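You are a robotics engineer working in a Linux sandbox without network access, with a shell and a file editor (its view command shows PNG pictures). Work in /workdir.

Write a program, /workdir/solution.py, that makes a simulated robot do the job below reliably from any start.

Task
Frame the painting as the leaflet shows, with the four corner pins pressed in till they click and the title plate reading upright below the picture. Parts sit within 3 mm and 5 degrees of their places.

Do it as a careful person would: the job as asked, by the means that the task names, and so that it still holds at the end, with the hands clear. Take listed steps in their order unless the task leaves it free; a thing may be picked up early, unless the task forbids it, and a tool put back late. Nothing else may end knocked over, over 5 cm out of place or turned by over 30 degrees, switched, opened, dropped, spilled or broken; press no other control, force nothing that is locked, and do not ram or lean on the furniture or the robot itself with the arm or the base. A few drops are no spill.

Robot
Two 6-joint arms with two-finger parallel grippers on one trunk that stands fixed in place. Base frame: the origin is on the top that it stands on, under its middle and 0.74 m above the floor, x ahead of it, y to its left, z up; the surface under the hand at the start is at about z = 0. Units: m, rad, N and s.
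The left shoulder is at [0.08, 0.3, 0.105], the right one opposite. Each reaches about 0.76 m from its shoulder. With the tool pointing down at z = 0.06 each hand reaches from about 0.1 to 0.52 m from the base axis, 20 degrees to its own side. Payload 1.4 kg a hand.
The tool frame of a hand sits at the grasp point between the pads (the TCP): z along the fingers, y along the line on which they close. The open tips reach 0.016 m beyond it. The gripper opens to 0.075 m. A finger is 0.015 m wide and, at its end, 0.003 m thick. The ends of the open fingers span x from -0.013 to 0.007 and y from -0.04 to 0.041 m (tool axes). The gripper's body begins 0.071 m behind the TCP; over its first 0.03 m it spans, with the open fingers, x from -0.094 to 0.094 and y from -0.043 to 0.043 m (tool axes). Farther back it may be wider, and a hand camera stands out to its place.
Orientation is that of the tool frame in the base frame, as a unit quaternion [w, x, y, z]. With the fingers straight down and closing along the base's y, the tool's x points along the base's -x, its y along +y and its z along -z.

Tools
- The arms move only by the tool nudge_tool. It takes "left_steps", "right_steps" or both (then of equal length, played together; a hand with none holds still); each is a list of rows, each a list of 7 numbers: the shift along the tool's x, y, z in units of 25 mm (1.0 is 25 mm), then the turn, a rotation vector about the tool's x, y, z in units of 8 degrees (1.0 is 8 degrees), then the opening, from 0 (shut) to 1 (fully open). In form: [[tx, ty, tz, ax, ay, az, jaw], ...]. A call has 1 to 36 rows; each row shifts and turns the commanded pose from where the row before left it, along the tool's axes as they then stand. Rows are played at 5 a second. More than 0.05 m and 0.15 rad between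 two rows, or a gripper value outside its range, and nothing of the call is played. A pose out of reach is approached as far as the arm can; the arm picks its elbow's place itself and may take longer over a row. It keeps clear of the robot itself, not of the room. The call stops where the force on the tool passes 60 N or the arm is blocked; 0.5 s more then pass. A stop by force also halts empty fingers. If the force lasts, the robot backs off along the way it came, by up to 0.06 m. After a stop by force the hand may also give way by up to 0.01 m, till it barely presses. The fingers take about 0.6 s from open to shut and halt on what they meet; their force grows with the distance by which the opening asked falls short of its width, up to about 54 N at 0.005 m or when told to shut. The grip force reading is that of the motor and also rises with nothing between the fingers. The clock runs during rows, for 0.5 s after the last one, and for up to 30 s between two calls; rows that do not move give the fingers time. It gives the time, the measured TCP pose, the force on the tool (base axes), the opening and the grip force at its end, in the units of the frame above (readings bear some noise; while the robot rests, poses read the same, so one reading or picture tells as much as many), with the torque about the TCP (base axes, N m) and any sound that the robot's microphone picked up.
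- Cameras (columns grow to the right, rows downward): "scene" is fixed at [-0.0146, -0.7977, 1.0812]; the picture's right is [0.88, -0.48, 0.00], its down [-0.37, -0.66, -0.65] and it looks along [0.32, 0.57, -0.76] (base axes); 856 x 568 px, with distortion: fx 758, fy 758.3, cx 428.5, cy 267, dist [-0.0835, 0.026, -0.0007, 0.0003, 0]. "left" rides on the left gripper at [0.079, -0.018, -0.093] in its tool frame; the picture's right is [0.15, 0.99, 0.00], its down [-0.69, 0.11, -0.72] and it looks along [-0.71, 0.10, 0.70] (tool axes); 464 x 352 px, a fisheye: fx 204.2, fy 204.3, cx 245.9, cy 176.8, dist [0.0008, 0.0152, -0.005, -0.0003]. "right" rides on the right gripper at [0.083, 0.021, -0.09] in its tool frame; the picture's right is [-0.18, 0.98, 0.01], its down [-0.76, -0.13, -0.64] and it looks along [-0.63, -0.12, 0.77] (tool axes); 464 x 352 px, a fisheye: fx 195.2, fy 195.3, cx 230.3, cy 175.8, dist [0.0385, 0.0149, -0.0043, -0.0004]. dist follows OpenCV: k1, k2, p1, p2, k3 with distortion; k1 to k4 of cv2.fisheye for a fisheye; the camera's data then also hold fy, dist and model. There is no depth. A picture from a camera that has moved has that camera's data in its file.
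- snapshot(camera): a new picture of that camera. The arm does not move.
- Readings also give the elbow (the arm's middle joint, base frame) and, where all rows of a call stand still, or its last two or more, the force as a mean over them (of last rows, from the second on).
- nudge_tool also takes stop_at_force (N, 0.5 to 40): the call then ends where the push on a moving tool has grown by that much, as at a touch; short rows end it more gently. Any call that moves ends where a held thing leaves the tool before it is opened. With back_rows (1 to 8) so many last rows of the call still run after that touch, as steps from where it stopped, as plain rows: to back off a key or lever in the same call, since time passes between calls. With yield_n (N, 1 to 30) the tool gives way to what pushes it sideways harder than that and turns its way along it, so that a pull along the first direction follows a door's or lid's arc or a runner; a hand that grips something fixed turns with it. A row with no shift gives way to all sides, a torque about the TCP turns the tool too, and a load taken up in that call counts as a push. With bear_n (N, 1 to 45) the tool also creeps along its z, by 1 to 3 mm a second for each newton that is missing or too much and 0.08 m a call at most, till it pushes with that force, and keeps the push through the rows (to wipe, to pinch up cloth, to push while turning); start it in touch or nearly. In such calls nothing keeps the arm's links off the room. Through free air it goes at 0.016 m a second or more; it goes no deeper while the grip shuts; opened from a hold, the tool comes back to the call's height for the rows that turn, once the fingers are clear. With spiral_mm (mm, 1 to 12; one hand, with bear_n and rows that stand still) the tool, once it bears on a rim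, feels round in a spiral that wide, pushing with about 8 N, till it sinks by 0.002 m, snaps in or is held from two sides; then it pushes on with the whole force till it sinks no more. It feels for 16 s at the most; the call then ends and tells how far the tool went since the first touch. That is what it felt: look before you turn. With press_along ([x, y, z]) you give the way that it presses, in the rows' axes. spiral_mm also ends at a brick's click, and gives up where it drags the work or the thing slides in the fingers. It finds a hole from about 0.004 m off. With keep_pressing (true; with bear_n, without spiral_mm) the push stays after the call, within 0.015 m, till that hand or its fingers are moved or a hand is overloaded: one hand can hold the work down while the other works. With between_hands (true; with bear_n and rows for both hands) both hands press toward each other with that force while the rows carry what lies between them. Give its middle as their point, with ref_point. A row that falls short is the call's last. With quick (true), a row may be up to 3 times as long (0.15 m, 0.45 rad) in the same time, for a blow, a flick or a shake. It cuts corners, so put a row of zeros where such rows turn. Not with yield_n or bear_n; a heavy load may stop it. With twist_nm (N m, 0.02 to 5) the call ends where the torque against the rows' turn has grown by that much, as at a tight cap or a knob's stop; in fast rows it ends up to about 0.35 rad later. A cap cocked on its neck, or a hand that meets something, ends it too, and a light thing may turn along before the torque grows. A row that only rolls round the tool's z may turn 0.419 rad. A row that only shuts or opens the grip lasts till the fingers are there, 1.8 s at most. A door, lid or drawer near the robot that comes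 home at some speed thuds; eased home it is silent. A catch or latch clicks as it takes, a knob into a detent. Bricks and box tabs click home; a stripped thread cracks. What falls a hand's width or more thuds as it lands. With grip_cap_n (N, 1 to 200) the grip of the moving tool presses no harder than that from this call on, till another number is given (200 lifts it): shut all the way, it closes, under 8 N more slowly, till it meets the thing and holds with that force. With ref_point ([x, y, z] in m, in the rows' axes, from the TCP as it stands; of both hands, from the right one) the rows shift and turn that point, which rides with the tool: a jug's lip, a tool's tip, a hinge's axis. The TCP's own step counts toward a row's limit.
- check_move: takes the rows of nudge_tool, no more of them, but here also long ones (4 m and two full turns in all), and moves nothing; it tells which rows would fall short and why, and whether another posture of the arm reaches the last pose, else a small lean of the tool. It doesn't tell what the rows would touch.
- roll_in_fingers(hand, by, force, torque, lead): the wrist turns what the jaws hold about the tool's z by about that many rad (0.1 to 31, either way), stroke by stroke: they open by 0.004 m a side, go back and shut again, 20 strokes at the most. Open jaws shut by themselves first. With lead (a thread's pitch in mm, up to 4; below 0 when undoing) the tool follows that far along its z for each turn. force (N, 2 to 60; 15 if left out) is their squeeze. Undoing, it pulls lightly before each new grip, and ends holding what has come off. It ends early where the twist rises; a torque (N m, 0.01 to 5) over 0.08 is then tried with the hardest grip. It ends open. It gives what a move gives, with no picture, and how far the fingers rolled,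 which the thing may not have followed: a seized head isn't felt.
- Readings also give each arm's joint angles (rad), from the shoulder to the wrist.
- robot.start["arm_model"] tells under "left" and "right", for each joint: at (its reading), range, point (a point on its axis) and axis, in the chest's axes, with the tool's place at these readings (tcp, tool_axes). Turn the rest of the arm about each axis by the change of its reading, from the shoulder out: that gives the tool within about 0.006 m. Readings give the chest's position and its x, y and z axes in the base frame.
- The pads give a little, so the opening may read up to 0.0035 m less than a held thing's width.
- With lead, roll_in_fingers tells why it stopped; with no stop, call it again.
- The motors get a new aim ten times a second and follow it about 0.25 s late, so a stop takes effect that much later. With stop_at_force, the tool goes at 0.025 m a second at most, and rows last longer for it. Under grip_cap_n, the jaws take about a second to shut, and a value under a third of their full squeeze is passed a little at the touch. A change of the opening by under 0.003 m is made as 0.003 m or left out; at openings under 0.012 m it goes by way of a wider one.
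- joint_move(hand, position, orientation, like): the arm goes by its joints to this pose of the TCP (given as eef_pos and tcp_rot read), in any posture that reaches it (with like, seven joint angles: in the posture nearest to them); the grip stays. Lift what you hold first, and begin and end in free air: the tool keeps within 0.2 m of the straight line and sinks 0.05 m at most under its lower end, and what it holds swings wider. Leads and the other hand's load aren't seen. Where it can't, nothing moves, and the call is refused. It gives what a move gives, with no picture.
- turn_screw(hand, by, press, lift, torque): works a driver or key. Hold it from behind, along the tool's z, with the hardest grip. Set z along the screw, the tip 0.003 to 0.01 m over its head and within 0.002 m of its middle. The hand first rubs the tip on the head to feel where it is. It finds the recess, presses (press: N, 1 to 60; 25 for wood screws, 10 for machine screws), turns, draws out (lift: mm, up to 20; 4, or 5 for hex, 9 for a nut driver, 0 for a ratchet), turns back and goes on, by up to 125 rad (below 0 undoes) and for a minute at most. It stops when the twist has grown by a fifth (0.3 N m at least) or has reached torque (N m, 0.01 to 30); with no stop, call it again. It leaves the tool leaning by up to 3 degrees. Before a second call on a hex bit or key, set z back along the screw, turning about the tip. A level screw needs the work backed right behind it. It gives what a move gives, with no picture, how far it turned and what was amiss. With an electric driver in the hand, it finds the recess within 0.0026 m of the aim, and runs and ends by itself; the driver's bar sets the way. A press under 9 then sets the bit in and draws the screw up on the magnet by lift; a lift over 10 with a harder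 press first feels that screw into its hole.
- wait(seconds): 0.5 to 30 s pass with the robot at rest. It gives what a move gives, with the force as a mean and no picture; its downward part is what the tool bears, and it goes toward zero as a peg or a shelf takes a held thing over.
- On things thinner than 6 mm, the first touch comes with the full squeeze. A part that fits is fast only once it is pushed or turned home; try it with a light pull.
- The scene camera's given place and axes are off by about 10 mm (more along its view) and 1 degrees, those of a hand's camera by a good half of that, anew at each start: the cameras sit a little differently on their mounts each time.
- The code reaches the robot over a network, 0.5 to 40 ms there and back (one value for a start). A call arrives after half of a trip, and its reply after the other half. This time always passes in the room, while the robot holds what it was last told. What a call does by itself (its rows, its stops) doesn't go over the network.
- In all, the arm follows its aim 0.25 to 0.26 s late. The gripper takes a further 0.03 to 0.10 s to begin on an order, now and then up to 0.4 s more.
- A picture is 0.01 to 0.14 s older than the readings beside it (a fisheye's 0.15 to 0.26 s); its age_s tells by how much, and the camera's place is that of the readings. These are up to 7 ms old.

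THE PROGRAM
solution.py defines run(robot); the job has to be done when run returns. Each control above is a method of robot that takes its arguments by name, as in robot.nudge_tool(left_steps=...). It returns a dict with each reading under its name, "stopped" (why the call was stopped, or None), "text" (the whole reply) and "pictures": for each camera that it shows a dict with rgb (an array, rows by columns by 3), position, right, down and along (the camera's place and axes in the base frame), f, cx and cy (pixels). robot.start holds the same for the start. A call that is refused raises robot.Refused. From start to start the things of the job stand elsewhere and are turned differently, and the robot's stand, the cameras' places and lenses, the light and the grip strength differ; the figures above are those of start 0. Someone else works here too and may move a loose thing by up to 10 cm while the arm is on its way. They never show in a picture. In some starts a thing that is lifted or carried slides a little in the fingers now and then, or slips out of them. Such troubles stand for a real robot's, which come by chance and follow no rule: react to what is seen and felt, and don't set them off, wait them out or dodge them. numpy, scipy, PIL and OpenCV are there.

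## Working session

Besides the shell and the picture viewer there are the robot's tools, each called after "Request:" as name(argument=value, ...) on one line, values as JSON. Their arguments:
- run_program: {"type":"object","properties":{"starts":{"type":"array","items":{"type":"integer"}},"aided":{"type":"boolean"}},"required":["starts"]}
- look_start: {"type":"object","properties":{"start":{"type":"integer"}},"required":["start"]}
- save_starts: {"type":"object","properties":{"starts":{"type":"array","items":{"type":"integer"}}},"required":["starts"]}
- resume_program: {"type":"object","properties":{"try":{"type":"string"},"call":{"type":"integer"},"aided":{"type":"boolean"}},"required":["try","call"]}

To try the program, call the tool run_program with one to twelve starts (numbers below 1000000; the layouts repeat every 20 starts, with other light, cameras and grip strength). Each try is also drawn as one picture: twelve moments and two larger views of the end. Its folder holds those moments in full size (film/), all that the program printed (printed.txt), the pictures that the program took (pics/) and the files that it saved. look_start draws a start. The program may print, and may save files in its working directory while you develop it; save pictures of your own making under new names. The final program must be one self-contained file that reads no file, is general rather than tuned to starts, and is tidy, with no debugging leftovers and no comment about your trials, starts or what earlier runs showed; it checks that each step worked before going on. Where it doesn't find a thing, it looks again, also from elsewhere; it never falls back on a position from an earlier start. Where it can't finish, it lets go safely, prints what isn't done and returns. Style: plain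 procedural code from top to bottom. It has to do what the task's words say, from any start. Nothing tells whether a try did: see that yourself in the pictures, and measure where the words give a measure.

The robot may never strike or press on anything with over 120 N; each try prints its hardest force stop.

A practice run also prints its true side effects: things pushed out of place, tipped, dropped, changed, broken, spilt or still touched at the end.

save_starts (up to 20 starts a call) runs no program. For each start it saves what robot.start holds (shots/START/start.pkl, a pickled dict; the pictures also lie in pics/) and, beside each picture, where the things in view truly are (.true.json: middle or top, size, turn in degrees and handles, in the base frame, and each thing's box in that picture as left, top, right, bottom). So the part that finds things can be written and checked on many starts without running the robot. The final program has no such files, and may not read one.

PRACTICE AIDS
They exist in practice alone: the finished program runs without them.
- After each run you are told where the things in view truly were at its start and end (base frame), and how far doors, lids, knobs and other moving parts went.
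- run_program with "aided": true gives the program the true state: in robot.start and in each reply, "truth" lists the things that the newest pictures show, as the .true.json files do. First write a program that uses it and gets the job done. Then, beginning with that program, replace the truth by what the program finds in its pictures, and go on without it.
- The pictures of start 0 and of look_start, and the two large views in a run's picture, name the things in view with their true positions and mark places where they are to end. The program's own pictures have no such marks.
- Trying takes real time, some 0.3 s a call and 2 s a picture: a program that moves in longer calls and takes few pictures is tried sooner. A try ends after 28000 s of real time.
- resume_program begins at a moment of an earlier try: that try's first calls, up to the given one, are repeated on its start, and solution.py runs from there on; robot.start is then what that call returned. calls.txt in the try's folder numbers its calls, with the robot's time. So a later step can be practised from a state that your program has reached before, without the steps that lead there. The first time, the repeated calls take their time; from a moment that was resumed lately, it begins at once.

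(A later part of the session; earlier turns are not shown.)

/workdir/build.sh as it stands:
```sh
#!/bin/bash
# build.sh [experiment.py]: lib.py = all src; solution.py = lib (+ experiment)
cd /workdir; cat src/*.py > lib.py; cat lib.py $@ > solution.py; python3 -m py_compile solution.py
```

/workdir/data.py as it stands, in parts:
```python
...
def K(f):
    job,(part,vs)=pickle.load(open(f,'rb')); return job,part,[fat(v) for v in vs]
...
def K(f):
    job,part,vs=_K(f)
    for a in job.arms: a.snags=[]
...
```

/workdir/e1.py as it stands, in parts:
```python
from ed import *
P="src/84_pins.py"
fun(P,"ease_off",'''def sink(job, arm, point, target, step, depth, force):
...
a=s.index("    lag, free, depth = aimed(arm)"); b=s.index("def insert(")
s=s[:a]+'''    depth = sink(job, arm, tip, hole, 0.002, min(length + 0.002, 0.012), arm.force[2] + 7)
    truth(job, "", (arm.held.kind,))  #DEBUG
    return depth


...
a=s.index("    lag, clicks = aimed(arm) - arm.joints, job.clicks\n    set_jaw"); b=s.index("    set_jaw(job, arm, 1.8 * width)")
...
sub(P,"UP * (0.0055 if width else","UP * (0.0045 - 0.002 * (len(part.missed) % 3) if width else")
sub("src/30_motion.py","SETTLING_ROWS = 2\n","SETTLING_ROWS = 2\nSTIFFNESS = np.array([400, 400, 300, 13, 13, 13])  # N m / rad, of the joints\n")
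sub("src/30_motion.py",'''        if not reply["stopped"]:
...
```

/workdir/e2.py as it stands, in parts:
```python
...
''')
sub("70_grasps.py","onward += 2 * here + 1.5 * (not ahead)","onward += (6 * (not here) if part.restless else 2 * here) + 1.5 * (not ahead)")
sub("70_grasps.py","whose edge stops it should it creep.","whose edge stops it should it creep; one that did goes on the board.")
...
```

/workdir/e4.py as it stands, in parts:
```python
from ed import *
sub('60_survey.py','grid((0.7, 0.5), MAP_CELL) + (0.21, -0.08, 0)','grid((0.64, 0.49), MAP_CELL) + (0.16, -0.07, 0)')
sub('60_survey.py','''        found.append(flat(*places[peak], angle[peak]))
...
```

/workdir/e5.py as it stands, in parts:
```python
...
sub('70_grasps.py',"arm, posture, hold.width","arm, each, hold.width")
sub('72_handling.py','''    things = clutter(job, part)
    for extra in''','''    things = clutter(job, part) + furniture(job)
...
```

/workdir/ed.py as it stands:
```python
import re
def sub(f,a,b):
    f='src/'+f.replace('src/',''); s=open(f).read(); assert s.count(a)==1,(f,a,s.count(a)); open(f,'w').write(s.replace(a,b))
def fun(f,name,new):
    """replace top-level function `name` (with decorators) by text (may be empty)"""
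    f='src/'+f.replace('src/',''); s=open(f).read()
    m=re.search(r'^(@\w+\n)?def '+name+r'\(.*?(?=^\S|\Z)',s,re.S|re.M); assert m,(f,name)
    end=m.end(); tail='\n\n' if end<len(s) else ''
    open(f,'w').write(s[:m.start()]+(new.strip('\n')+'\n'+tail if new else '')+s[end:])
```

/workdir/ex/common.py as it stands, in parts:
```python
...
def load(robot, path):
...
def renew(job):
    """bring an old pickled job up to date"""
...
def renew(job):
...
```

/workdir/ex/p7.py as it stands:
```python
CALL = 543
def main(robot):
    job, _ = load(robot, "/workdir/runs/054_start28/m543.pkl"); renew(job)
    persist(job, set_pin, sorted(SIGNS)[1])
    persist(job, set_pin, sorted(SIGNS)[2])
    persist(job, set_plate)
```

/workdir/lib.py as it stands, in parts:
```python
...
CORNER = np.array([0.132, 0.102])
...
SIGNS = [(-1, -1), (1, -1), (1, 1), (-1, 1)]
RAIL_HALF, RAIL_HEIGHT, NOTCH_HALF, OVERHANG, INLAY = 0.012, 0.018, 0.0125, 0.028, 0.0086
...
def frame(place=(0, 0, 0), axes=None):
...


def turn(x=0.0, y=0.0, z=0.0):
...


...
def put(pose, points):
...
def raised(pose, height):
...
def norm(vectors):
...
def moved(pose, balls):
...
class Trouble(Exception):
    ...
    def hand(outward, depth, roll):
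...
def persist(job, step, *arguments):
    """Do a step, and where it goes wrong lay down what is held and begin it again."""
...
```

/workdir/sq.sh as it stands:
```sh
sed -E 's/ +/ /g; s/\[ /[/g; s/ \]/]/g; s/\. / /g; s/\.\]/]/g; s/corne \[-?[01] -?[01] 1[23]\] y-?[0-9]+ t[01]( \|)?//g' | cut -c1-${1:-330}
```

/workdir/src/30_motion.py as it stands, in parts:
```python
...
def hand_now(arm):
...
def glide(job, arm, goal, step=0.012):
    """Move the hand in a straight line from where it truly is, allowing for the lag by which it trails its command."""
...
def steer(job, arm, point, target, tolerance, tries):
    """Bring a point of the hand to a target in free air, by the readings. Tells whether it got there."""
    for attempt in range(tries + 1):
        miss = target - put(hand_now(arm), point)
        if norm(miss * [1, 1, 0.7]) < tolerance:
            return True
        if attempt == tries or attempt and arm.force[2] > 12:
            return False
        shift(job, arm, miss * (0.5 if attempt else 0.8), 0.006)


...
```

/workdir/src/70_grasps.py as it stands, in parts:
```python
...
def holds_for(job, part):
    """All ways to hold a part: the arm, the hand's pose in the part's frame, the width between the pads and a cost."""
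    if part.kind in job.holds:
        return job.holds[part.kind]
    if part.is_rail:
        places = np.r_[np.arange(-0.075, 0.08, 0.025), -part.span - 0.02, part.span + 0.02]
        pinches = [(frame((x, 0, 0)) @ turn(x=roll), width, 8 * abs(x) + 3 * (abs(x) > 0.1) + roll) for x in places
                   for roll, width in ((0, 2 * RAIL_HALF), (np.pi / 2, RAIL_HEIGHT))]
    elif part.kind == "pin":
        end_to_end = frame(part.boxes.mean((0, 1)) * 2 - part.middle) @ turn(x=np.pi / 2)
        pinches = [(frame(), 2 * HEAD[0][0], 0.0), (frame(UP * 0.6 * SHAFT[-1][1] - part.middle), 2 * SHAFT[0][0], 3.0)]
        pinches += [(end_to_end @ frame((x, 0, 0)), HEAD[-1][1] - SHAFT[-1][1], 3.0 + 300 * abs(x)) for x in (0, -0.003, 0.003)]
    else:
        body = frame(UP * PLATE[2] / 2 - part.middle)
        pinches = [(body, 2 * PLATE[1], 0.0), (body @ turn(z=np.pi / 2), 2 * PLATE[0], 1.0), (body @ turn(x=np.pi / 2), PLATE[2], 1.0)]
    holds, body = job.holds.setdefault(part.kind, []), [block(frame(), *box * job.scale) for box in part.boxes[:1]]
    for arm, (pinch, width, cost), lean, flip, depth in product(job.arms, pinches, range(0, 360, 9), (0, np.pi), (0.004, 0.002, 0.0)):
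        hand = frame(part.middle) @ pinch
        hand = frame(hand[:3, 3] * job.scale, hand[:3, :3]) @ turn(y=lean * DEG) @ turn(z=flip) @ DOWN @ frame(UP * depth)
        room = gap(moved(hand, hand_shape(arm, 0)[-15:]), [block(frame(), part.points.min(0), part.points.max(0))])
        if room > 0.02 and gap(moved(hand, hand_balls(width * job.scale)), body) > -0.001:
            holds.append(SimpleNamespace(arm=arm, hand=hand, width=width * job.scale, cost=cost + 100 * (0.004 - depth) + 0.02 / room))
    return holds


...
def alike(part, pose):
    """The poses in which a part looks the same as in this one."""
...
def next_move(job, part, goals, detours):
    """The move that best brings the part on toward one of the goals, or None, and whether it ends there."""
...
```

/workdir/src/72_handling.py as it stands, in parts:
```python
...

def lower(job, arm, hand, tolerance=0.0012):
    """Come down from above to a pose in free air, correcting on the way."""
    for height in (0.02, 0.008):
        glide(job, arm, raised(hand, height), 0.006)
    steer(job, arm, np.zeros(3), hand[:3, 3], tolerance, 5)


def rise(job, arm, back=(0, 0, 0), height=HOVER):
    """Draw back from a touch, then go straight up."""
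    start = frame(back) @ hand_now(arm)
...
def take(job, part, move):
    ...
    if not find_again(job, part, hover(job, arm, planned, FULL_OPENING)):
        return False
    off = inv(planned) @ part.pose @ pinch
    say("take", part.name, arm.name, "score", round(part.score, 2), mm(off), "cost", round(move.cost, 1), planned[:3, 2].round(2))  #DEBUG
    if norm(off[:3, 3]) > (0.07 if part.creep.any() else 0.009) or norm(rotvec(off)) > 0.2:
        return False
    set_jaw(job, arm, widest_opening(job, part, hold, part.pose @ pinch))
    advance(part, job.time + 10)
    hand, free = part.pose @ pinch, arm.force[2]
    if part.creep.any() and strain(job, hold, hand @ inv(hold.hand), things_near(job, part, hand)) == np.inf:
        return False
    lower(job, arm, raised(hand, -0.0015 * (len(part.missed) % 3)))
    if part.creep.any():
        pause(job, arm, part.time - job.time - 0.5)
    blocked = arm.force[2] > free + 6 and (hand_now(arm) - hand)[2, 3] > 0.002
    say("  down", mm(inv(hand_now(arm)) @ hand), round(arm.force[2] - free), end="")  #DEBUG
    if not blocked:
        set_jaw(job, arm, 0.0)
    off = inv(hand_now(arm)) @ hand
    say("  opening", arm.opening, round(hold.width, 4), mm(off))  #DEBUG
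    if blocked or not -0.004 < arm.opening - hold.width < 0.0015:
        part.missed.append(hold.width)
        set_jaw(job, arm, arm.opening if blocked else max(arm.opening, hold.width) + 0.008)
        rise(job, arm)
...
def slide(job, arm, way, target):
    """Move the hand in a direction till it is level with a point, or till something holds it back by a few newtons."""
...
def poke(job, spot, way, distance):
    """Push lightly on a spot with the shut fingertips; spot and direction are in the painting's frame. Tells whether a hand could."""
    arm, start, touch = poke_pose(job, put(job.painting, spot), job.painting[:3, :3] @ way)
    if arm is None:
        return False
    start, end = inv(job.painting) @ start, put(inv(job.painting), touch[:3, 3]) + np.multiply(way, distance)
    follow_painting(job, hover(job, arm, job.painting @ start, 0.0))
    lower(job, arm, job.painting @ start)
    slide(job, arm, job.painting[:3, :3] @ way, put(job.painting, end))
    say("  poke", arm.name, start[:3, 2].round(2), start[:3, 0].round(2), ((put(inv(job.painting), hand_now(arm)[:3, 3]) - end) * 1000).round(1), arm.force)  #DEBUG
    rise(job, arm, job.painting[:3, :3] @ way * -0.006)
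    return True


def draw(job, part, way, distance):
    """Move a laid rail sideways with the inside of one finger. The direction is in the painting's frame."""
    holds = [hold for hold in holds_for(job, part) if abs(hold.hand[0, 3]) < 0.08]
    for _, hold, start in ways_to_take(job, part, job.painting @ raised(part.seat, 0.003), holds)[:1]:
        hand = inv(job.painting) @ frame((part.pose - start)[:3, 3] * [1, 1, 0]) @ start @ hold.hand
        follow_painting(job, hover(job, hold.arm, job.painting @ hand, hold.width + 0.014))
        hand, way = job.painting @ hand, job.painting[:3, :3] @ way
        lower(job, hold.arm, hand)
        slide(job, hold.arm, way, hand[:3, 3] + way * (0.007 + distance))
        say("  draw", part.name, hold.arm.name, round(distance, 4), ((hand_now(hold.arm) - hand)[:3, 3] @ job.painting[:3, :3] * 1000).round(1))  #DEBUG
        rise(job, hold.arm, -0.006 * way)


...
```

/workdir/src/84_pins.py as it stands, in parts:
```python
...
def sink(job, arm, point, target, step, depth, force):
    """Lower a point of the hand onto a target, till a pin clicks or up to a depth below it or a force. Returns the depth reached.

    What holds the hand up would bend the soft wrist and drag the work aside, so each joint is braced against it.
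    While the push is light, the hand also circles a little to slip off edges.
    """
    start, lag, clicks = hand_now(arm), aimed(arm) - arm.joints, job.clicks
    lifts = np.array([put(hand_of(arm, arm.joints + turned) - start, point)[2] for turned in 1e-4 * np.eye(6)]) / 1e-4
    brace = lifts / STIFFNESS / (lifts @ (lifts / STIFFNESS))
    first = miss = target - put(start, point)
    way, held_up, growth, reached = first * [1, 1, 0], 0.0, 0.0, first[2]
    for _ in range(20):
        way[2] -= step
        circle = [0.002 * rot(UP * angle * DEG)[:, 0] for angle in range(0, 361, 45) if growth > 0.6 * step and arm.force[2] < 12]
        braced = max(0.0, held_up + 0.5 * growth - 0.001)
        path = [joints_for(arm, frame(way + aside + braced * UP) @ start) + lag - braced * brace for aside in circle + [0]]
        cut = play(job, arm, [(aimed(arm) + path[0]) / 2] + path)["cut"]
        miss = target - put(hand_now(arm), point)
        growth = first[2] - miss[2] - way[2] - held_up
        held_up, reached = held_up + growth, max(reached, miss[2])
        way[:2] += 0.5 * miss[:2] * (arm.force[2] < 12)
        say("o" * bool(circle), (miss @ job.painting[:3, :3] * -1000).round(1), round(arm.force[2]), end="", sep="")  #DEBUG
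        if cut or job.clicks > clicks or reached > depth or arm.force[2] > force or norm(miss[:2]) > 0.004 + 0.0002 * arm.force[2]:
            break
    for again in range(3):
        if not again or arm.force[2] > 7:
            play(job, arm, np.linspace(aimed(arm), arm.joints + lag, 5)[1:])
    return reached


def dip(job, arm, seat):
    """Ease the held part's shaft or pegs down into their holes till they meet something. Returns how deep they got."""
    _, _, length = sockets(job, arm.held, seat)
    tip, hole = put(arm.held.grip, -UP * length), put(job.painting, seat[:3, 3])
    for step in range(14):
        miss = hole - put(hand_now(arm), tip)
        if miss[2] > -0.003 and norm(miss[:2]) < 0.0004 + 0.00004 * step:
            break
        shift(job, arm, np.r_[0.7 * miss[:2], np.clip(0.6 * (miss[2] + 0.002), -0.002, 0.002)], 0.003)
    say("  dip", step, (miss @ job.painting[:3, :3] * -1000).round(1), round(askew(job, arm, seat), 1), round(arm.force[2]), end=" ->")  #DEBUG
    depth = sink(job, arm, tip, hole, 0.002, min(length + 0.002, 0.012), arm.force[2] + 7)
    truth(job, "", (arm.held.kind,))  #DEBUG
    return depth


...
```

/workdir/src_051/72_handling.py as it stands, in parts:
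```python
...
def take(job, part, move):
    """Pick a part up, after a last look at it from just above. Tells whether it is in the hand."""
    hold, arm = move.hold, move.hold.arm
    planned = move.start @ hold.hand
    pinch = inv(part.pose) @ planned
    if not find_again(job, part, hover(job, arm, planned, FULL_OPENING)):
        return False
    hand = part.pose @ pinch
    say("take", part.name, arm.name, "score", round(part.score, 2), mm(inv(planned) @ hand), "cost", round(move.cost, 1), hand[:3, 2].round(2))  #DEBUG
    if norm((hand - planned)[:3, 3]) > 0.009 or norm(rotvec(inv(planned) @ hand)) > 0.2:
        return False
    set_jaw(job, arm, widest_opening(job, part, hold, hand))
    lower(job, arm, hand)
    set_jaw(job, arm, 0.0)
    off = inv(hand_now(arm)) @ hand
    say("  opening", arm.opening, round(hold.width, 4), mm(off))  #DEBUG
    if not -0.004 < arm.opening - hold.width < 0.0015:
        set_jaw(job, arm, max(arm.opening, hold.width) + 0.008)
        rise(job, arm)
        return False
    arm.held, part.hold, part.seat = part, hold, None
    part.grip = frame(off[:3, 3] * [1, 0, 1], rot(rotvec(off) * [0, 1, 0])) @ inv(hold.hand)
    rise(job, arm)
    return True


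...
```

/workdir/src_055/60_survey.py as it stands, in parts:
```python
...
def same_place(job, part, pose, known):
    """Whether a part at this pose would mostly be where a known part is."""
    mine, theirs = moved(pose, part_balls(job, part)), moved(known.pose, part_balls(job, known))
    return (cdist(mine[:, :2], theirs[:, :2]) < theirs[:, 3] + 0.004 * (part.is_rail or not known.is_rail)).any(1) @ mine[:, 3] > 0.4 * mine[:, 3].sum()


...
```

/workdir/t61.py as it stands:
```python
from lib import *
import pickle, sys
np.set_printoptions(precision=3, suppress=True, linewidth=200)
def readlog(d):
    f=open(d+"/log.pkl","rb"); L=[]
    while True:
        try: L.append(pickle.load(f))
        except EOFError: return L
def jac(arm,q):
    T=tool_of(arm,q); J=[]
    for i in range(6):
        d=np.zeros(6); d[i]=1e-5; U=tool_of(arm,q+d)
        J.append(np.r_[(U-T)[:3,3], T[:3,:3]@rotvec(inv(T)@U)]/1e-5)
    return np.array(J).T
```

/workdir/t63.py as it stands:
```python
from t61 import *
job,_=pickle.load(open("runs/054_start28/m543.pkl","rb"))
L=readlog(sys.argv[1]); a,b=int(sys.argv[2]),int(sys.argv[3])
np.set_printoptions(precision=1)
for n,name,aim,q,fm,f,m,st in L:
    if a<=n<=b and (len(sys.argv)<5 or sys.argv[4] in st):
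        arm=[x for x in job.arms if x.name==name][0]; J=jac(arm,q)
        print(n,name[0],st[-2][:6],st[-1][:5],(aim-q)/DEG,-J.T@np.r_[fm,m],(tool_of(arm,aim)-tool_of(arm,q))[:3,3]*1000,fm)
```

```bash
cd /workdir && cat runs/058_start28/out.txt | bash sq.sh 520 | tail -n +10
```

```text
 in hand 0.87 [2.35 0.03 0.39] [-0.03 0.14 0.17] 0.0142
 view left True [[5.3, -4.8, -0.3]] [-7 -11 3] view right True [[1.3, 2.5, -0.6]] [21 -5 11] sight 0.88 [-0.41 1.24 29.55] [0.27 -0.17 -0.23] change [0.4 -1.36 1.17] [-0.06 -0.33 0.24]
 dip 5 [0.3 0.5 1.4] 0.2 0 ->[0.3 0.8 0.8]2o[-1 1.5 -1.3]0[0.7 -0.9 -3.7]2[-0.3 -0.4 -5]1[-0.3 -0.1 -6.5]3[1.6 1.4 -6.5]3o[1.2 1.2 -6.6]1o[-0.6 1.2 -6.8]3o[1.1 0.1 -7.7]3[0.2 0.7 -7.9]5o[-0.6 0.3 -8.5]4o[-0.2 0.5 -8.8]6o[0.1 0.5 -8.8]7o[-0.4 0.4 -8.5]6o[-0.4 -0.4 -9.1]6o[0.7 -0.8 -10.7]9 T paint [-1 -0 -3]  corne [1 0 26] y-12 t0
 T paint [-1 -0 -3] 
 press left 0.08 [1.11 0.19 11.44] [-0.67 4.09 0] [0.21 0.15 -0.97] 0.0 T paint [-0 -2 -3] corne [1 -2 13] y-43 t0
 seat corner pin 0.2 [-1.23 0.13 19] [1.13 -2.52 -0.01]
TROUBLE a corner pin is not in its hole
=== MARK set_pin call 634 t 1318.5 real 165 cpu 20
 creep [-0.1 0 -0] 4.4
plan corner pin [0.243 -0.174 -0.005] (9.4, False)
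take corner pin right score 0.92 [1.01 0.46 0.36] [-0.31 -0.52 1.93] cost 9.4 [-0.3 0.05 -0.95]
 down [-0.34 0.27 0.8] [0.05 -0.13 0.33] 1 opening 0.0142 0.0151 [-1.16 -0.29 0.35] [0.11 -0.22 0.08]
 ! 659 {'heard': 'thud'} stopped in row 12 (right hand): the held thing left the tool; the commanded pose is now the measured one
TROUBLE the corner pin slipped out of the fingers
=== MARK set_pin call 659 t 1391.3 real 216 cpu 38
 not at its place corner pin 0.03
 creep [0.3 0 -0] 4.4
plan corner pin [0.165 -0.15 -0.001] (8.3, True)
take corner pin left score 0.84 [-1.42 -1.62 -0.13] [-0.08 -0.07 -0.11] cost 8.3 [0.35 -0.52 -0.78]
 down [2.09 2.11 -1.64] [-0.81 1.19 0.26] 5 opening 0.0142 0.0151 [1.95 1.75 -2.6] [-0.89 1.49 0.3]
 in hand 0.78 [-0.56 0.06 0.18] [0.01 0.79 0.02] 0.0142
 view left True [] [-3 2 16] view right True [[0.2, -0.2, 0.5]] [18 -3 12] view right True [[-0.2, 0.1, 0.8]] [-3 -14 10] sight 0.91 [1.17 -1.54 30.81] [0.65 0.16 0.01] change [-1.39 -2.9 -1.26] [0.08 0.29 0.25]
 dip 4 [0 -0.2 2.7] 0.1 2 ->[0 -0.3 0.2]1[0.9 0.4 -2.5]1[0.9 0.2 -4]2[0.1 0.3 -5.8]2[0.8 0.4 -5.8]2o[1.2 1.6 -5.6]1o[1.2 0.5 -6.3]2o[0.3 0.1 -6.8]3o[-0 -0.1 -7.1]3o[1.3 -0.3 -7.3]4o[0.9 -0.3 -7.7]4o[-0.1 0.1 -8.5]5o[-0.5 0.2 -8.2]4o[-0.3 -0 -9.4]5[0.3 0.3 -9.8]7o[0.7 -0.3 -10.1]8o[-2 -0.1 -15.5]6 T paint [-3 -3 -3]  corne [-1 -0 19] y24 t1
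 T paint [-3 -3 -3]  corne [-1 -0 19] y24 t1
 press left 0.83 [1.69 -1.35 8.37] [5.06 6.33 -0] [0.34 0.04 -0.94] 0.0142[0 0.1 0.3]5o[-0.2 -0.4 -1.5]8[-0.3 -0.6 -1.8]10o[0.3 -0.7 -3.3]12[-0.3 -0.6 -4.1]11o[-0.4 -1.1 -5.1]16[-0.4 -1.2 -5.6]18[-0.6 -1.8 -7.3]21 ! 784 {'heard': 'snap'} None
[-0.5 -1.1 -11.7]18 T paint [-2 -3 -3] corne [-0 -0 11] y24 t0
=== MARK set_pin call 788 t 1701.1 real 564 cpu 84
 creep [0.1 -0.2 0] 4.4
plan corner pin [0.702 -0.459 -0.005] None
TROUBLE the corner pin lies where no hand can get at it
=== MARK set_pin call 793 t 1716.7 real 573 cpu 87
 not at its place corner pin 0.26
 not at its place corner pin 0.28
 creep [14.1 -9.5 -0] 8.4
plan corner pin [-0.414 -0.487 -0.007] (9.4, False)
 not at its place corner pin 0.2
 creep [-0.6 -0.8 -0] 5.6
take corner pin left score 0.76 [20.39 -27.98 1.32] [12.23 -0.01 -77.7] cost 9.4 [-0.12 -0.11 -0.99]
 not at its place corner pin 0.21
 creep [0.2 0.1 0] 4.7
plan corner pin [-0.165 0.069 0.004] None
 poke left [0.64 0.1 -0.77] [0.76 0.11 0.64] [2.7 -1.5 8.4] [6.37 -1.76 8.41]
 not at its place corner pin 0.5
 creep [-0.2 -0.5 0] 7.7
plan corner pin [-0.144 0.056 -0.001] None
 poke left [0.34 -0.04 -0.94] [0.93 -0.1 0.34] [15.4 16.5 15.5] [5.69 2.23 19.09]
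 not at its place corner pin 0.17
 creep [-0.2 -0.6 -0] 7.4
plan corner pin [-0.124 0.054 0.011] None
TROUBLE the corner pin lies where no hand can get at it
=== MARK set_pin call 873 t 1942.1 real 758 cpu 146
 creep [0.2 -0.3 0] 4.4
plan corner pin [0.701 -0.46 -0.004] None
TROUBLE the corner pin lies where no hand can get at it
=== MARK set_pin call 878 t 1961.3 real 770 cpu 150
 creep [-1 -0.3 0] 4.4
plan corner pin [0.707 -0.46 -0.004] None
TROUBLE the corner pin lies where no hand can get at it
=== MARK set_pin call 882 t 1972.0 real 779 cpu 155
 creep [0.9 0.4 -0] 4.4
plan corner pin [0.699 -0.46 -0.005] None
TROUBLE the corner pin lies where no hand can get at it
=== MARK set_pin call 886 t 1983.2 real 788 cpu 159
 creep [0.3 -0.4 0] 4.4
plan corner pin [0.701 -0.458 -0.005] None
TROUBLE the corner pin lies where no hand can get at it
=== MARK set_pin call 890 t 1993.3 real 796 cpu 163
 creep [-0.1 0.1 -0] 4.4
plan corner pin [0.699 -0.46 -0.005] None
TROUBLE the corner pin lies where no hand can get at it
=== MARK set_pin call 894 t 2004.7 real 805 cpu 167
 creep [0 -0.6 -0] 4.4
plan corner pin [0.707 -0.459 -0.004] None
TROUBLE the corner pin lies where no hand can get at it
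=== MARK set_pin call 898 t 2016.2 real 814 cpu 171
plan corner pin [-0.129 0.051 0.011] None
TROUBLE the corner pin lies where no hand can get at it
=== MARK set_pin call 901 t 2028.1 real 823 cpu 176
Traceback (most recent call last):
 File "solution.py", line 2507, in run
 main(Counting(robot, globals().get("CALL", 0)))
 ~~~~^^^^^^^^^^^^^^^^^^^^^^^^^^^^^^^^^^^^^^^^^^^
 File "solution.py", line 2543, in main
 persist(job, set_pin, sorted(SIGNS)[2])
 ~~~~~~~^^^^^^^^^^^^^^^^^^^^^^^^^^^^^^^^
 File "solution.py", line 2367, in persist
 return step(job, *arguments)
 File "solution.py", line 2320, in set_pin
 arm, goal = fetch(job, pins, lambda part: alike(part, raised(seat, 0.009)))
 ~~~~~^^^^^^^^^^^^^^^^^^^^^^^^^^^^^^^^^^^^^^^^^^^^^^^^^^^^^^^^^^
 File "solution.py", line 1929, in fetch
 jostle(job, part)
 ~~~~~~^^^^^^^^^^^
 File "solution.py", line 1900, in jostle
 raise Trouble(f"the {part.name} lies where no hand can get at it")
<run_path>.Trouble: the corner pin lies where no hand can get at it
```

View /workdir/runs/058_start28/film.png

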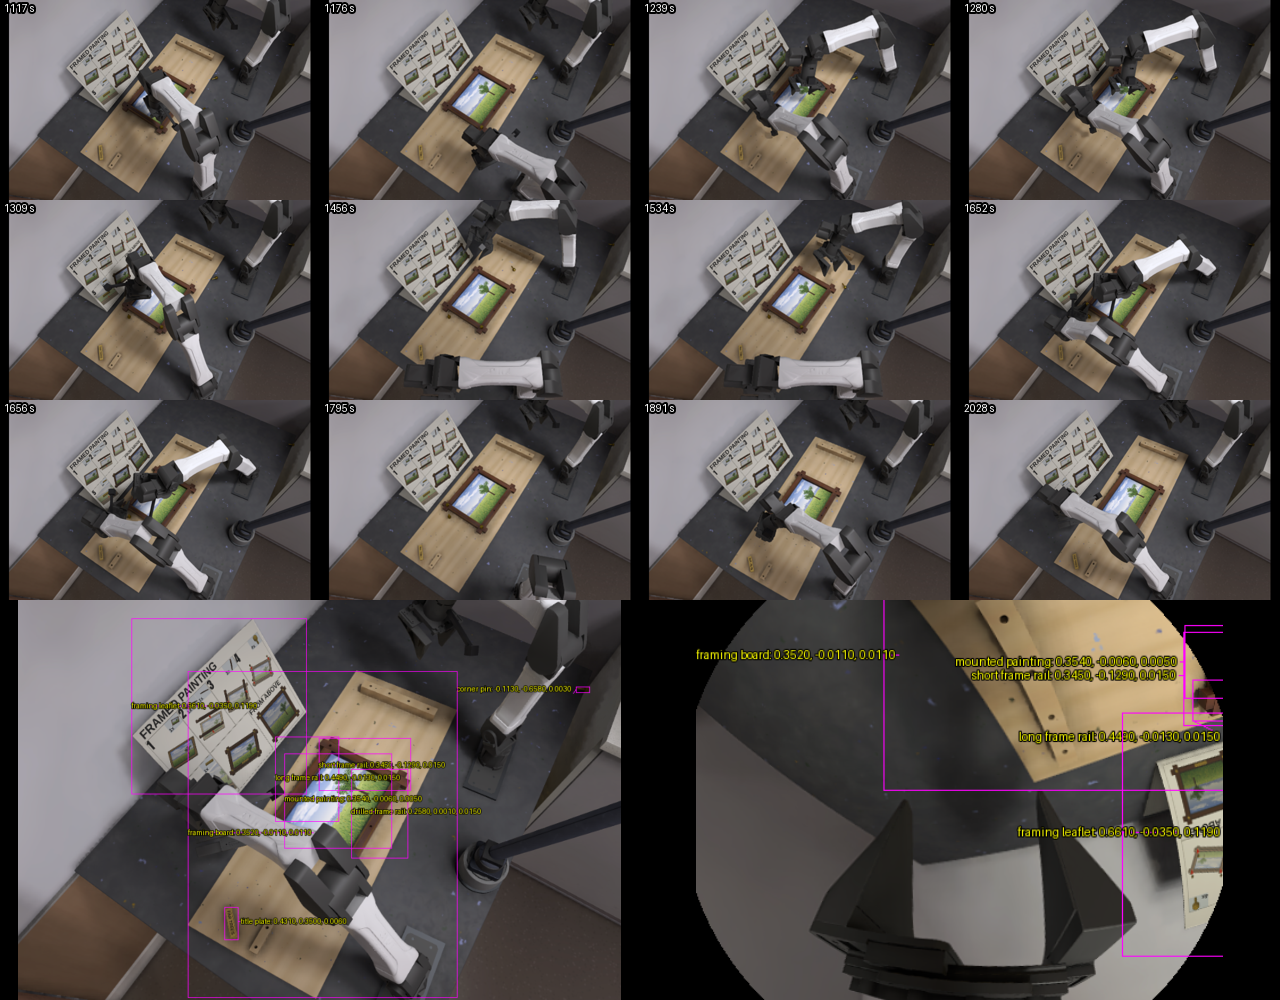

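```bash
cd /workdir && python3 t63.py runs/058_start28 596 622 | bash sq.sh 160; ls runs/058_start28/pics | head -40 | tr '\n' ' '
```

```text
596 l dip sink [-0.3 -0.4 0.4 0.2 -0.3 -0.3] [-0.1 0.1 0.4 0.2 -0.1 -0] [-3.3 -1.9 0.4] [1.1 -0.5 0.2]
597 l dip sink [-0.1 -0.3 0.5 -0.6 -0.3 -0.2] [-0.1 0.7 1 0.5 -0 0] [-1.2 -1.3 0.7] [1.8 -0.6 1.6]
598 l dip sink [-0.2 -0.2 0.7 -1 -0.3 -0.3] [0.1 0.4 -0.2 -0.3 0.1 -0.2] [-1.2 -2 0] [-2 0.5 1.3]
599 l dip sink [-0.2 -0.2 0.6 -0.6 -0.2 -0.3] [0 1.1 0.7 0.2 0.1 -0.1] [-2 -1.7 -0.4] [-0.6 0.1 2.7]
600 l dip sink [-0.1 -0.2 0.5 0.2 0 -0.3] [-0.1 1.1 0.3 -0.1 0.1 -0.1] [-3.2 0.2 -2.4] [-1.9 0.9 2.7]
601 l dip sink [-0.1 -0.2 0.4 1.4 0.4 -0.3] [0.2 0.4 -0.1 -0.2 0.2 -0.1] [-5.5 1.7 -4.2] [-1.6 0.2 1]
602 l dip sink [-0.3 -0.4 1 1.1 0.6 -0.2] [-0.2 1.5 1.7 0.8 0 0] [-7.8 1.5 -5.9] [2.1 -0.5 3.1]
603 l dip sink [-0.2 -0.5 0.8 1.8 1 -0.1] [-0.2 1.6 1.3 0.5 0.1 -0] [-8.4 3.5 -6.8] [0.4 0.2 3.4]
604 l dip sink [-0.2 -0.2 0.6 2.4 1 -0.2] [-0.3 2.3 2.5 1.1 0 -0] [-9.4 3.4 -8.6] [2.7 -0.6 4.8]
605 l dip sink [-0.3 -0.2 0.5 3.1 1.2 -0.2] [0.2 1.9 1.8 0.7 0.2 -0] [-11.1 3.8 -9.9] [0.8 -0.9 4]
606 l dip sink [-0.2 -0.2 0.7 3.1 1 -0.1] [-0.2 2.7 2.7 1.2 0.1 0] [-12.3 4.6 -11.5] [2.2 -0.6 5.7]
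607 l dip sink [-0.3 -0.3 1 3.3 1.5 -0.1] [-0.2 3.1 3 1.2 0.2 0] [-14 5.5 -13.4] [1.9 -0.4 6.8]
608 l dip sink [-0.3 0 0.6 4.4 1.5 -0.1] [-0.2 3 3.2 1.5 0.1 0] [-15.7 6 -15.5] [3.1 -0.8 6.1]
609 l dip sink [-0.2 -0 0.8 4.6 1.5 -0.1] [-0 3.1 3.2 1.4 0.2 0] [-17.2 7 -16.8] [2.6 -1.1 6.4]
610 l dip sink [-0 -0 0.9 4.7 1.3 -0.1] [-0.5 4.2 3.7 1.5 0.2 -0] [-17.3 8.4 -17.1] [1.6 0.3 9.1]
611 l dip sink [-0.3 -0.2 0.5 0 -0.1 -0.4] [0.2 0.2 -1.4 -1 0.2 -0.2] [-3.2 -1.8 -1.3] [-5.7 1.8 1.3]
613 l let_go set_j [-0.2 -0.2 0.5 0 -0.1 -0.6] [0.3 0.2 -0.9 -0.6 0.2 -0.2] [-2.8 -0.8 -1.3] [-3.9 0.8 0.8]
614 l insert rise [-0.2 -0.7 0.4 0.4 -0 0.1] [0.4 -1.2 -0.9 -0.3 0 0] [-3.6 -0.7 1.9] [-0 -1 -2.7]
616 r travel follo [0.5 -0.8 -1 1.1 -0.6 -0.6] [-0.2 0.1 0.8 0.7 -0.1 -0] [-1.3 2 7.9] [2.5 -0.6 0.9]
617 l travel follo [-0.2 -0.1 0.7 0.3 0.6 -0.5] [-0.9 -0.8 -1.9 -1.5 0.1 -0.4] [-2.7 1.3 -2] [-5.5 4.2 -1.8]
618 l follow set_j [-0.1 -0.4 0.9 -0 0.4 -0.3] [-0.6 -0.3 -0.9 -0.8 -0 -0.2] [-2.3 1.2 -1] [-3 2.5 -0.7]
620 l press set_j [-0.1 -0.5 0.9 -0.2 0.4 -0.3] [-0.5 -0.5 -1.4 -1.1 0.1 -0.3] [-1.8 0.9 0.1] [-4.2 3 -1.2]
621 l lower glide [-0.2 -0.2 -0.1 -0 0.8 -0.1] [0.6 0.2 1.4 1.4 0.2 0.2] [0.7 -0.3 3] [5.1 -3.8 0.1]
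622 l lower glide [-0.3 0.1 0.1 -0.5 0.7 0.1] [0.1 0.7 0.6 0.2 -0 0] [1.2 -1.1 0.4] [0.8 -0.6 1.5]
595_scene.json 595_scene.png 599_right.json 599_right.png 601_right.json 601_right.png 605_left.json 605_left.png 616_left.json 616_left.png 624_left.json 624_left.png 626_left.json 626_left.png 628_left.json 628_left.png 636_left.json 636_left.png 640_left.json 640_left.png 642_right.json 642_right.png 666_scene.json 666_scene.png 669_scene.json 669_scene.png 673_left.json 673_left.png 683_scene.json 683_scene.png 686_left.json 686_left.png 688_left.json 688_left.png 691_right.json 691_right.png 693_right.json 693_right.png 695_right.json 695_right.png 
```

```bash
cd /workdir && python3 t63.py runs/058_start28 830 873 | bash sq.sh 160 | awk '{print $1,$2,$3,$4,$(NF-5),$(NF-4),$(NF-3),$(NF-2),$(NF-1),$NF}'; ls runs/058_start28/ | grep "^k" | tail -42 | tr '\n' ' '; grep -n -A22 "^def follow_painting" src/50_painting.py; cat t46.py t59.py
```

```text
830 r travel follo [2.1 -1.2 0.8] [3.4 -1.1 2.1]
831 l go_and follo [3 -1 -2.8] [-0.6 0.5 1.9]
833 l find_a pause [2.1 -0.7 -2] [-0.7 0.5 1.8]
835 l travel follo [-1.7 -1.5 -0.7] [-6.2 0.4 0.4]
837 l lower glide [0.8 -1 -0.1] [-2.8 0.6 1.6]
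838 l lower glide [2 0.1 1.7] [2.5 0.4 0.6]
839 l steer shift [1.2 0.1 -0.6] [-6.8 0.1 0.8]
840 l steer shift [0.9 0.2 -2.9] [3 0.3 4.6]
841 l steer shift [1.1 0.5 -3.9] [4.8 1.1 8.1]
842 l steer shift [1.2 1.2 -5.5] [-3.7 1.6 7.9]
843 l steer shift [0.9 0.6 -6.8] [-2.6 0.6 8.7]
845 l slide shift [-6.5 8 -12.4] [6.4 -2.2 7.5]
846 l slide shift [-6 8.2 -12] [6.6 -2.1 7.6]
847 l slide shift [-6.5 8 -12.6] [6.3 -2.4 7.8]
848 l slide shift [-6.2 8.2 -12.2] [6.1 -2.1 7.9]
849 l slide shift [-6.8 8.1 -12.4] [6.2 -2.3 7.9]
850 l slide shift [-6.2 8.6 -11.9] [6.4 -1.8 8.4]
851 l poke rise [-0.2 0.1 2.7] [0.6 0.1 -2.3]
852 l go_and follo [1.2 2.4 -0.7] [1.2 -0 1.6]
853 l follow set_j [0 1.2 -0.1] [-0.3 0.6 0.9]
855 l find_a pause [0 1.2 -0.1] [0.5 -0.1 1.8]
857 l travel follo [-2.9 -0.8 -0.3] [-7.2 0.4 -1.2]
859 l lower glide [-0.1 -0.1 -3.1] [-0.4 -0.1 1.7]
860 l lower glide [2.7 5.2 -14.6] [-0.6 3.2 12.9]
861 l steer shift [5.3 14.3 -27.9] [-2.6 4.4 20.2]
862 l slide shift [-16.9 17.9 -25.9] [5.3 3.4 19.1]
863 l slide shift [-18.4 19.3 -26.1] [5.2 3.5 19.2]
864 l slide shift [-19.6 20 -26.1] [5.4 3.5 19.2]
865 l slide shift [-20.2 19.8 -25.5] [6.2 2.5 18.2]
866 l slide shift [-21.5 19.8 -26.5] [5.8 2.5 18.4]
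867 l slide shift [-19.8 20.7 -25.5] [5.7 2.2 19.1]
868 l poke rise [-1 1.8 1.1] [0.8 0.2 -2.6]
869 l go_and follo [2.2 -0.8 -0.6] [-3.9 3.5 -0.8]
870 l follow set_j [-0.6 1.2 -1.5] [-4.1 3.5 -1]
872 l find_a pause [-0.6 1.2 -1.5] [-3.7 3 -1.1]
k007_again.pkl k008_hand.pkl k009_sight.pkl k010_press.pkl k011_seat.pkl k012_again.pkl k013_again.pkl k014_again.pkl k015_again.pkl k016_again.pkl k017_again.pkl k018_again.pkl k019_hand.pkl k020_sight.pkl k021_press.pkl k022_again.pkl k023_again.pkl k024_again.pkl k025_again.pkl k026_again.pkl k027_again.pkl k028_again.pkl k029_again.pkl k030_again.pkl k031_again.pkl k032_again.pkl k033_again.pkl k034_again.pkl k035_again.pkl k036_again.pkl k037_again.pkl k038_again.pkl k039_again.pkl k040_again.pkl k041_again.pkl k042_again.pkl k043_again.pkl k044_again.pkl k045_again.pkl k046_again.pkl k047_again.pkl k048_again.pkl 130:def follow_painting(job, view):
131-    """Put the painting, and all that sits on it, where the view's hand finds it. Tells whether it was seen."""
132-    reckoned = view.pose
133-    if not anchor(job, view):
134-        guess, likeness = spot_painting(view, job.painting, job.scale, 0.11, np.arange(-20, 21, 2) * DEG)
135-        pose = painting_by_edges(job, view, guess) if likeness > 0.35 else None
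136-        view.pose = reckoned if pose is None else job.painting @ inv(pose) @ reckoned
137-        if pose is None or not anchor(job, view):
138-            view.pose = reckoned
139-            return False
140-    seen, felt = (camera @ inv(view.arm.mount) for camera in (view.pose, reckoned))
141-    change = flat(*felt[:3, 3], heading(felt @ inv(seen))) @ frame(-seen[:3, 3])
142-    job.painting, view.pose = change @ job.painting, change @ view.pose
143-    for part in job.parts:
144-        if part.seat is not None:
145-            part.pose = change @ part.pose
146-    return True
from data import *
import sys
rows=[]
for f in sys.argv[1:]:
    job,part,vs=K(f)
    for v in vs[:2]:
        im=show(job,part,v,part.pose,K=2,size=(330,300)); cv2.putText(im,f[-22:-4],(5,15),0,.5,(0,0,255),1); rows.append(im)
cv2.imwrite('v/a.png',np.vstack([np.hstack((rows[i:i+4]+[rows[0]*0]*4)[:4]) for i in range(0,len(rows),4)]))
from data import *
import sys,time,lib
lib.say=lambda *a,**k:None
for f in sys.argv[1:]:
    job,part,vs=K(f); job.holds={}
    t=time.time(); holds=holds_for(job,part); takes=ways_to_take(job,part,part.pose,holds)
    print(f,part.name,part.pose[:3,3],length_axis(part,part.pose),job.painting[:3,3],len(holds),len(takes),[(round(c,1),h.arm.name,round(h.width,3)) for c,h,_ in takes[:3]],time.time()-t)
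```

```bash
cd /workdir && python3 - <<'EOF'
from ed import *
H="72_handling.py"
fun(H,"lower",'''def lower(job, arm, hand, tolerance=0.0012):
    """Come down from above to a pose, correcting on the way. Tells whether nothing held the hand up short of it."""
    free = arm.force[2]
    for height in (0.02, 0.008):
        if arm.force[2] < free + 8:
            glide(job, arm, raised(hand, height), 0.006)
    steer(job, arm, np.zeros(3), hand[:3, 3], tolerance, 5)
    return arm.force[2] < free + 6 or (hand_now(arm) - hand)[2, 3] < 0.002
''')
sub("30_motion.py","if attempt == tries or attempt and arm.force[2] > 12:","if attempt == tries or arm.force[2] > 11:")
sub(H,"    hand, free = part.pose @ pinch, arm.force[2]\n","    hand = part.pose @ pinch\n")
sub(H,"    lower(job, arm, raised(hand, -0.0015 * (len(part.missed) % 3)))\n","    blocked = not lower(job, arm, raised(hand, -0.0015 * (len(part.missed) % 3))) and (hand_now(arm) - hand)[2, 3] > 0.002\n")
sub(H,"    blocked = arm.force[2] > free + 6 and (hand_now(arm) - hand)[2, 3] > 0.002\n","")
sub(H,'''    lower(job, arm, job.painting @ start)
    slide(job, arm, job.painting[:3, :3] @ way, put(job.painting, end))
''','''    free = lower(job, arm, job.painting @ start)
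    if free:
        slide(job, arm, job.painting[:3, :3] @ way, put(job.painting, end))
''')
sub(H,'''way * -0.006)
    return True''','''way * -0.006 * free)
    return free''')
sub(H,'''        lower(job, hold.arm, hand)
        slide(job, hold.arm, way, hand[:3, 3] + way * (0.007 + distance))
''','''        free = lower(job, hold.arm, hand)
        if free:
            slide(job, hold.arm, way, hand[:3, 3] + way * (0.007 + distance))
''')
sub(H,"rise(job, hold.arm, -0.006 * way)","rise(job, hold.arm, -0.006 * way * free)")
sub("70_grasps.py",'''    if part.kind == "pin":
        return [pose @ turn(z=math.atan2''','''    if part.kind == "pin" and abs(pose[2, 2]) > 0.8:
        return alike(part, pose)
    if part.kind == "pin":
        return [pose @ turn(z=math.atan2''')
P="84_pins.py"
sub(P,"        way[2] -= step\n","        way[2] -= step + min(0.15 * max(held_up, 0), 0.002)\n")
sub(P,"arm.force[2] + 7)","arm.force[2] + (13 if arm.held.kind == \"pin\" else 7))")
EOF
./build.sh ex/common.py ex/p7.py; cat > t64.py <<'EOF'
from data import *
import sys,time,lib
lib.say=lambda *a,**k:None
for f in sys.argv[1:]:
    job,part,vs=K(f); job.holds={}
    if part.pose is None: continue
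    print(f[-14:],part.pose[:3,3],part.pose[:3,2],round(part.score,2))
    if abs(part.pose[2,2])>.8:
        seat = frame(np.r_[np.array((1,-1)) * CORNER, RAIL_HEIGHT] * job.scale)
        t=time.time(); m,last=next_move(job,part,[job.painting@g for g in alike(part,raised(seat,.009))],0); print(m and (m.cost,m.hold.width,(m.start@m.hold.hand)[:3,2],(m.goal@m.hold.hand)[:3,2]),last,time.time()-t)
EOF
python3 t64.py runs/058_start28/k03[0-6]*; python3 t46.py runs/058_start28/k03[0-5]* runs/058_start28/k010*
```

```text
k030_again.pkl [0.473 0.138 0.009] [ 0.724  0.69  -0.001] 0.74
k031_again.pkl [0.484 0.148 0.014] [-0.001 -0.001 -1.   ] 0.87
(np.float64(11.470394183955129), np.float64(0.004850138640441918), array([ 0.088, -0.702, -0.706]), array([ 0.458, -0.538, -0.707])) False 14.391262769699097
k032_again.pkl [0.484 0.148 0.014] [-0.001 -0.001 -1.   ] 0.5
(np.float64(13.261879634950684), np.float64(0.004850138640441918), array([ 0.087, -0.702, -0.706]), array([ 0.205, -0.677, -0.707])) False 14.6973295211792
k033_again.pkl [0.47  0.129 0.009] [-0.165  0.986  0.   ] 0.86
k034_again.pkl [0.47  0.128 0.009] [-0.127  0.992  0.001] 0.17
k035_again.pkl [0.465 0.109 0.021] [-0.744 -0.668 -0.002] 0.8
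k036_again.pkl [-0.127 -0.663  0.006] [-0.956 -0.294 -0.   ] 0.9
```

View /workdir/v/a.png

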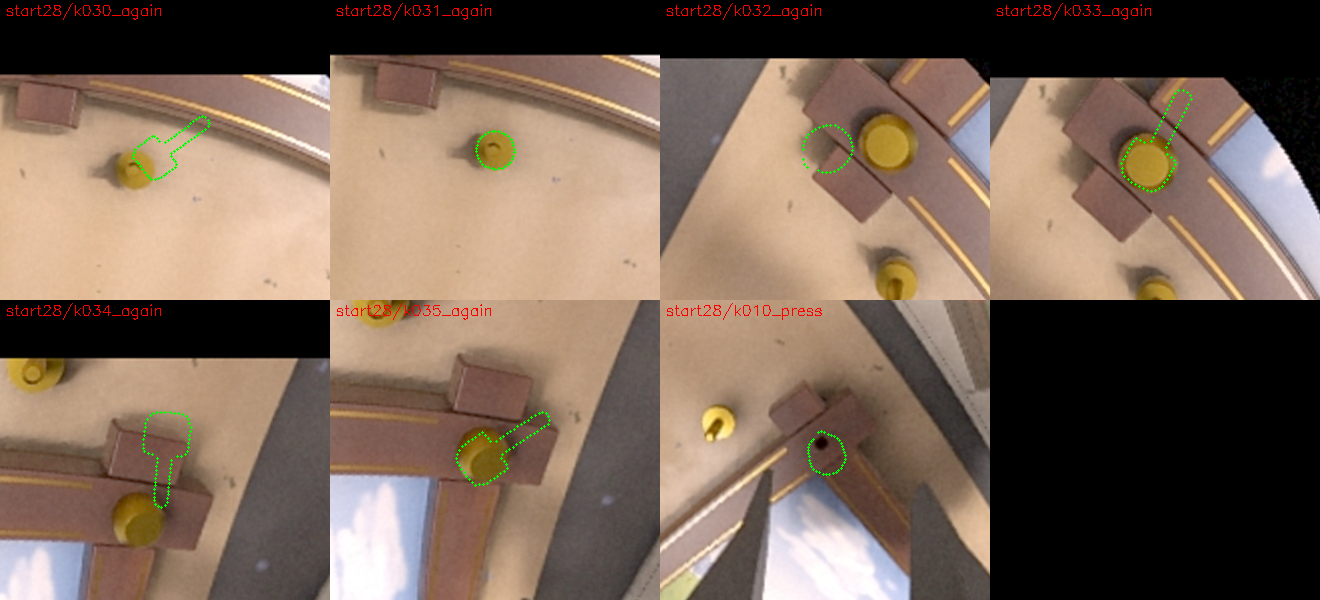

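```bash
cd /workdir && python3 - <<'EOF'
from ed import *
sub("60_survey.py",'''    mine, theirs = moved(pose, part_balls''','''    if known.done and part.kind == known.kind == "pin":
        return norm((put(pose, part.middle) - known.pose[:3, 3])[:2]) < 0.022
    mine, theirs = moved(pose, part_balls''')
EOF
cat > ex/p7.py <<'EOF'
CALL = 543
def main(robot):
    job, _ = load(robot, "/workdir/runs/054_start28/m543.pkl"); renew(job)
    job.parts = [p for p in job.parts if p.pose is None or p.pose[0, 3] > 0]
    persist(job, set_pin, sorted(SIGNS)[1])
    persist(job, set_pin, sorted(SIGNS)[3])
    persist(job, set_plate)
EOF
./build.sh ex/common.py ex/p7.py
```

```text
(no output)
```

Request:
resume_program(try="054_start28", call=543, aided=true)

```text
start 28: the program ran to its end; ended at 1165 s after 15 calls; force stops 0; side effects: none; picture: runs/059_start28/film.png
truly, at the start (base frame, m): drilled frame rail middle [0.438, 0.261, 0.007], turned 166.0 degrees; long frame rail middle [0.42, 0.204, 0.007], turned 174.0 degrees; short frame rail middle [0.379, -0.212, 0.007], turned 174.0 degrees; short frame rail middle [0.404, -0.303, 0.007], turned -177.0 degrees; title plate middle [0.505, 0.346, 0.006], turned 128.0 degrees; corner pin middle [0.282, -0.404, 0.006], turned 31.0 degrees; corner pin middle [0.456, -0.176, 0.006], turned 91.0 degrees; corner pin middle [0.207, -0.232, 0.003], turned 48.0 degrees; corner pin middle [0.421, -0.476, 0.003], turned -72.0 degrees; framing board middle [0.399, -0.009, 0.011], turned -96.0 degrees; mounted painting middle [0.399, -0.009, 0.005], turned -96.0 degrees; framing leaflet middle [0.661, -0.035, 0.119], turned -96.0 degrees
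truly, at the end (base frame, m): drilled frame rail middle [0.308, 0.012, 0.015], turned 82.0 degrees; long frame rail middle [0.497, -0.015, 0.015], turned 82.0 degrees; short frame rail middle [0.42, 0.121, 0.015], turned 172.0 degrees; short frame rail middle [0.385, -0.123, 0.015], turned 172.0 degrees; title plate middle [0.506, 0.347, 0.006], turned 128.0 degrees; corner pin middle [0.325, 0.134, 0.02], turned -141.0 degrees; corner pin middle [0.185, -0.035, 0.003], turned -155.0 degrees; corner pin middle [-0.113, -0.658, 0.003], turned -73.0 degrees; framing board middle [0.4, -0.008, 0.011], turned -96.0 degrees; mounted painting middle [0.403, -0.001, 0.005], turned -98.0 degrees
```

```bash
cd /workdir && cat runs/059_start28/out.txt | bash sq.sh 420 | grep -v "^ in hand\|^ down\|^ creep" | head -60
```

```text
plan corner pin [0.049 -0.208 -0.004] (5.8, False)
take corner pin left score 0.92 [-1.33 -1.92 -0.23] [0 0 -0.38] cost 5.8 [-0 0 -1]
=== MARK set_pin call 558 t 1164.9 real 35 cpu 16
Traceback (most recent call last):
 File "solution.py", line 2515, in run
 main(Counting(robot, globals().get("CALL", 0)))
 ~~~~^^^^^^^^^^^^^^^^^^^^^^^^^^^^^^^^^^^^^^^^^^^
 File "solution.py", line 2551, in main
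 persist(job, set_pin, sorted(SIGNS)[1])
 ~~~~~~~^^^^^^^^^^^^^^^^^^^^^^^^^^^^^^^^
 File "solution.py", line 2375, in persist
 return step(job, *arguments)
 File "solution.py", line 2328, in set_pin
 arm, goal = fetch(job, pins, lambda part: alike(part, raised(seat, 0.009)))
 ~~~~~^^^^^^^^^^^^^^^^^^^^^^^^^^^^^^^^^^^^^^^^^^^^^^^^^^^^^^^^^^
 File "solution.py", line 1938, in fetch
 elif take(job, part, move):
 ~~~~^^^^^^^^^^^^^^^^^
 File "solution.py", line 1765, in take
 say(" down", mm(inv(hand_now(arm)) @ hand), round(arm.force[2] - free), end="") #DEBUG
 ^^^^
NameError: name 'free' is not defined Did you mean: 'frame'?
```

```bash
cd /workdir && sed -i 's/round(arm.force\[2\] - free), end="")  #DEBUG/round(arm.force[2]), blocked, end="")  #DEBUG/' src/72_handling.py && cat build.sh && cat > lint.py <<'EOF'
import sys, dis, builtins, types, ast, re
src=open(sys.argv[1]).read(); code=compile(src,"s","exec")
top={i.argval for i in dis.get_instructions(code) if i.opname in("STORE_NAME","STORE_GLOBAL")}|set(dir(builtins))
used=set()
def walk(c):
    ins=list(dis.get_instructions(c))
    for i in ins:
        if i.opname in("LOAD_GLOBAL","LOAD_NAME"):
            used.add(i.argval)
            if i.argval not in top and not i.argval.startswith("__"): print("UNDEFINED",i.argval,"in",c.co_name)
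    for k in c.co_consts:
        if isinstance(k,types.CodeType): walk(k)
walk(code)
if len(sys.argv)>2:
    print("unused globals",top-used-set(dir(builtins)))
    for f in ast.walk(ast.parse(src)):
        if isinstance(f,ast.FunctionDef):
            st={n.id for n in ast.walk(f) if isinstance(n,ast.Name) and isinstance(n.ctx,ast.Store)}|{a.arg for a in f.args.args}
            ld={n.id for n in ast.walk(f) if isinstance(n,ast.Name) and isinstance(n.ctx,ast.Load)}
            if st-ld-{"_"}: print("unused in",f.name,st-ld-{"_"})
    t=ast.parse(src); A=[n for n in ast.walk(t) if isinstance(n,ast.Attribute)]
    kw={k.arg for n in ast.walk(t) if isinstance(n,ast.Call) and getattr(n.func,"id","")=="SimpleNamespace" for k in n.keywords}
    print("unused attributes",({n.attr for n in A if isinstance(n.ctx,ast.Store)}|kw)-{n.attr for n in A if isinstance(n.ctx,ast.Load)})
EOF
echo 'python3 lint.py solution.py' >> build.sh; ./build.sh ex/common.py ex/p7.py
```

```text
#!/bin/bash
# build.sh [experiment.py]: lib.py = all src; solution.py = lib (+ experiment)
cd /workdir; cat src/*.py > lib.py; cat lib.py $@ > solution.py; python3 -m py_compile solution.py
```

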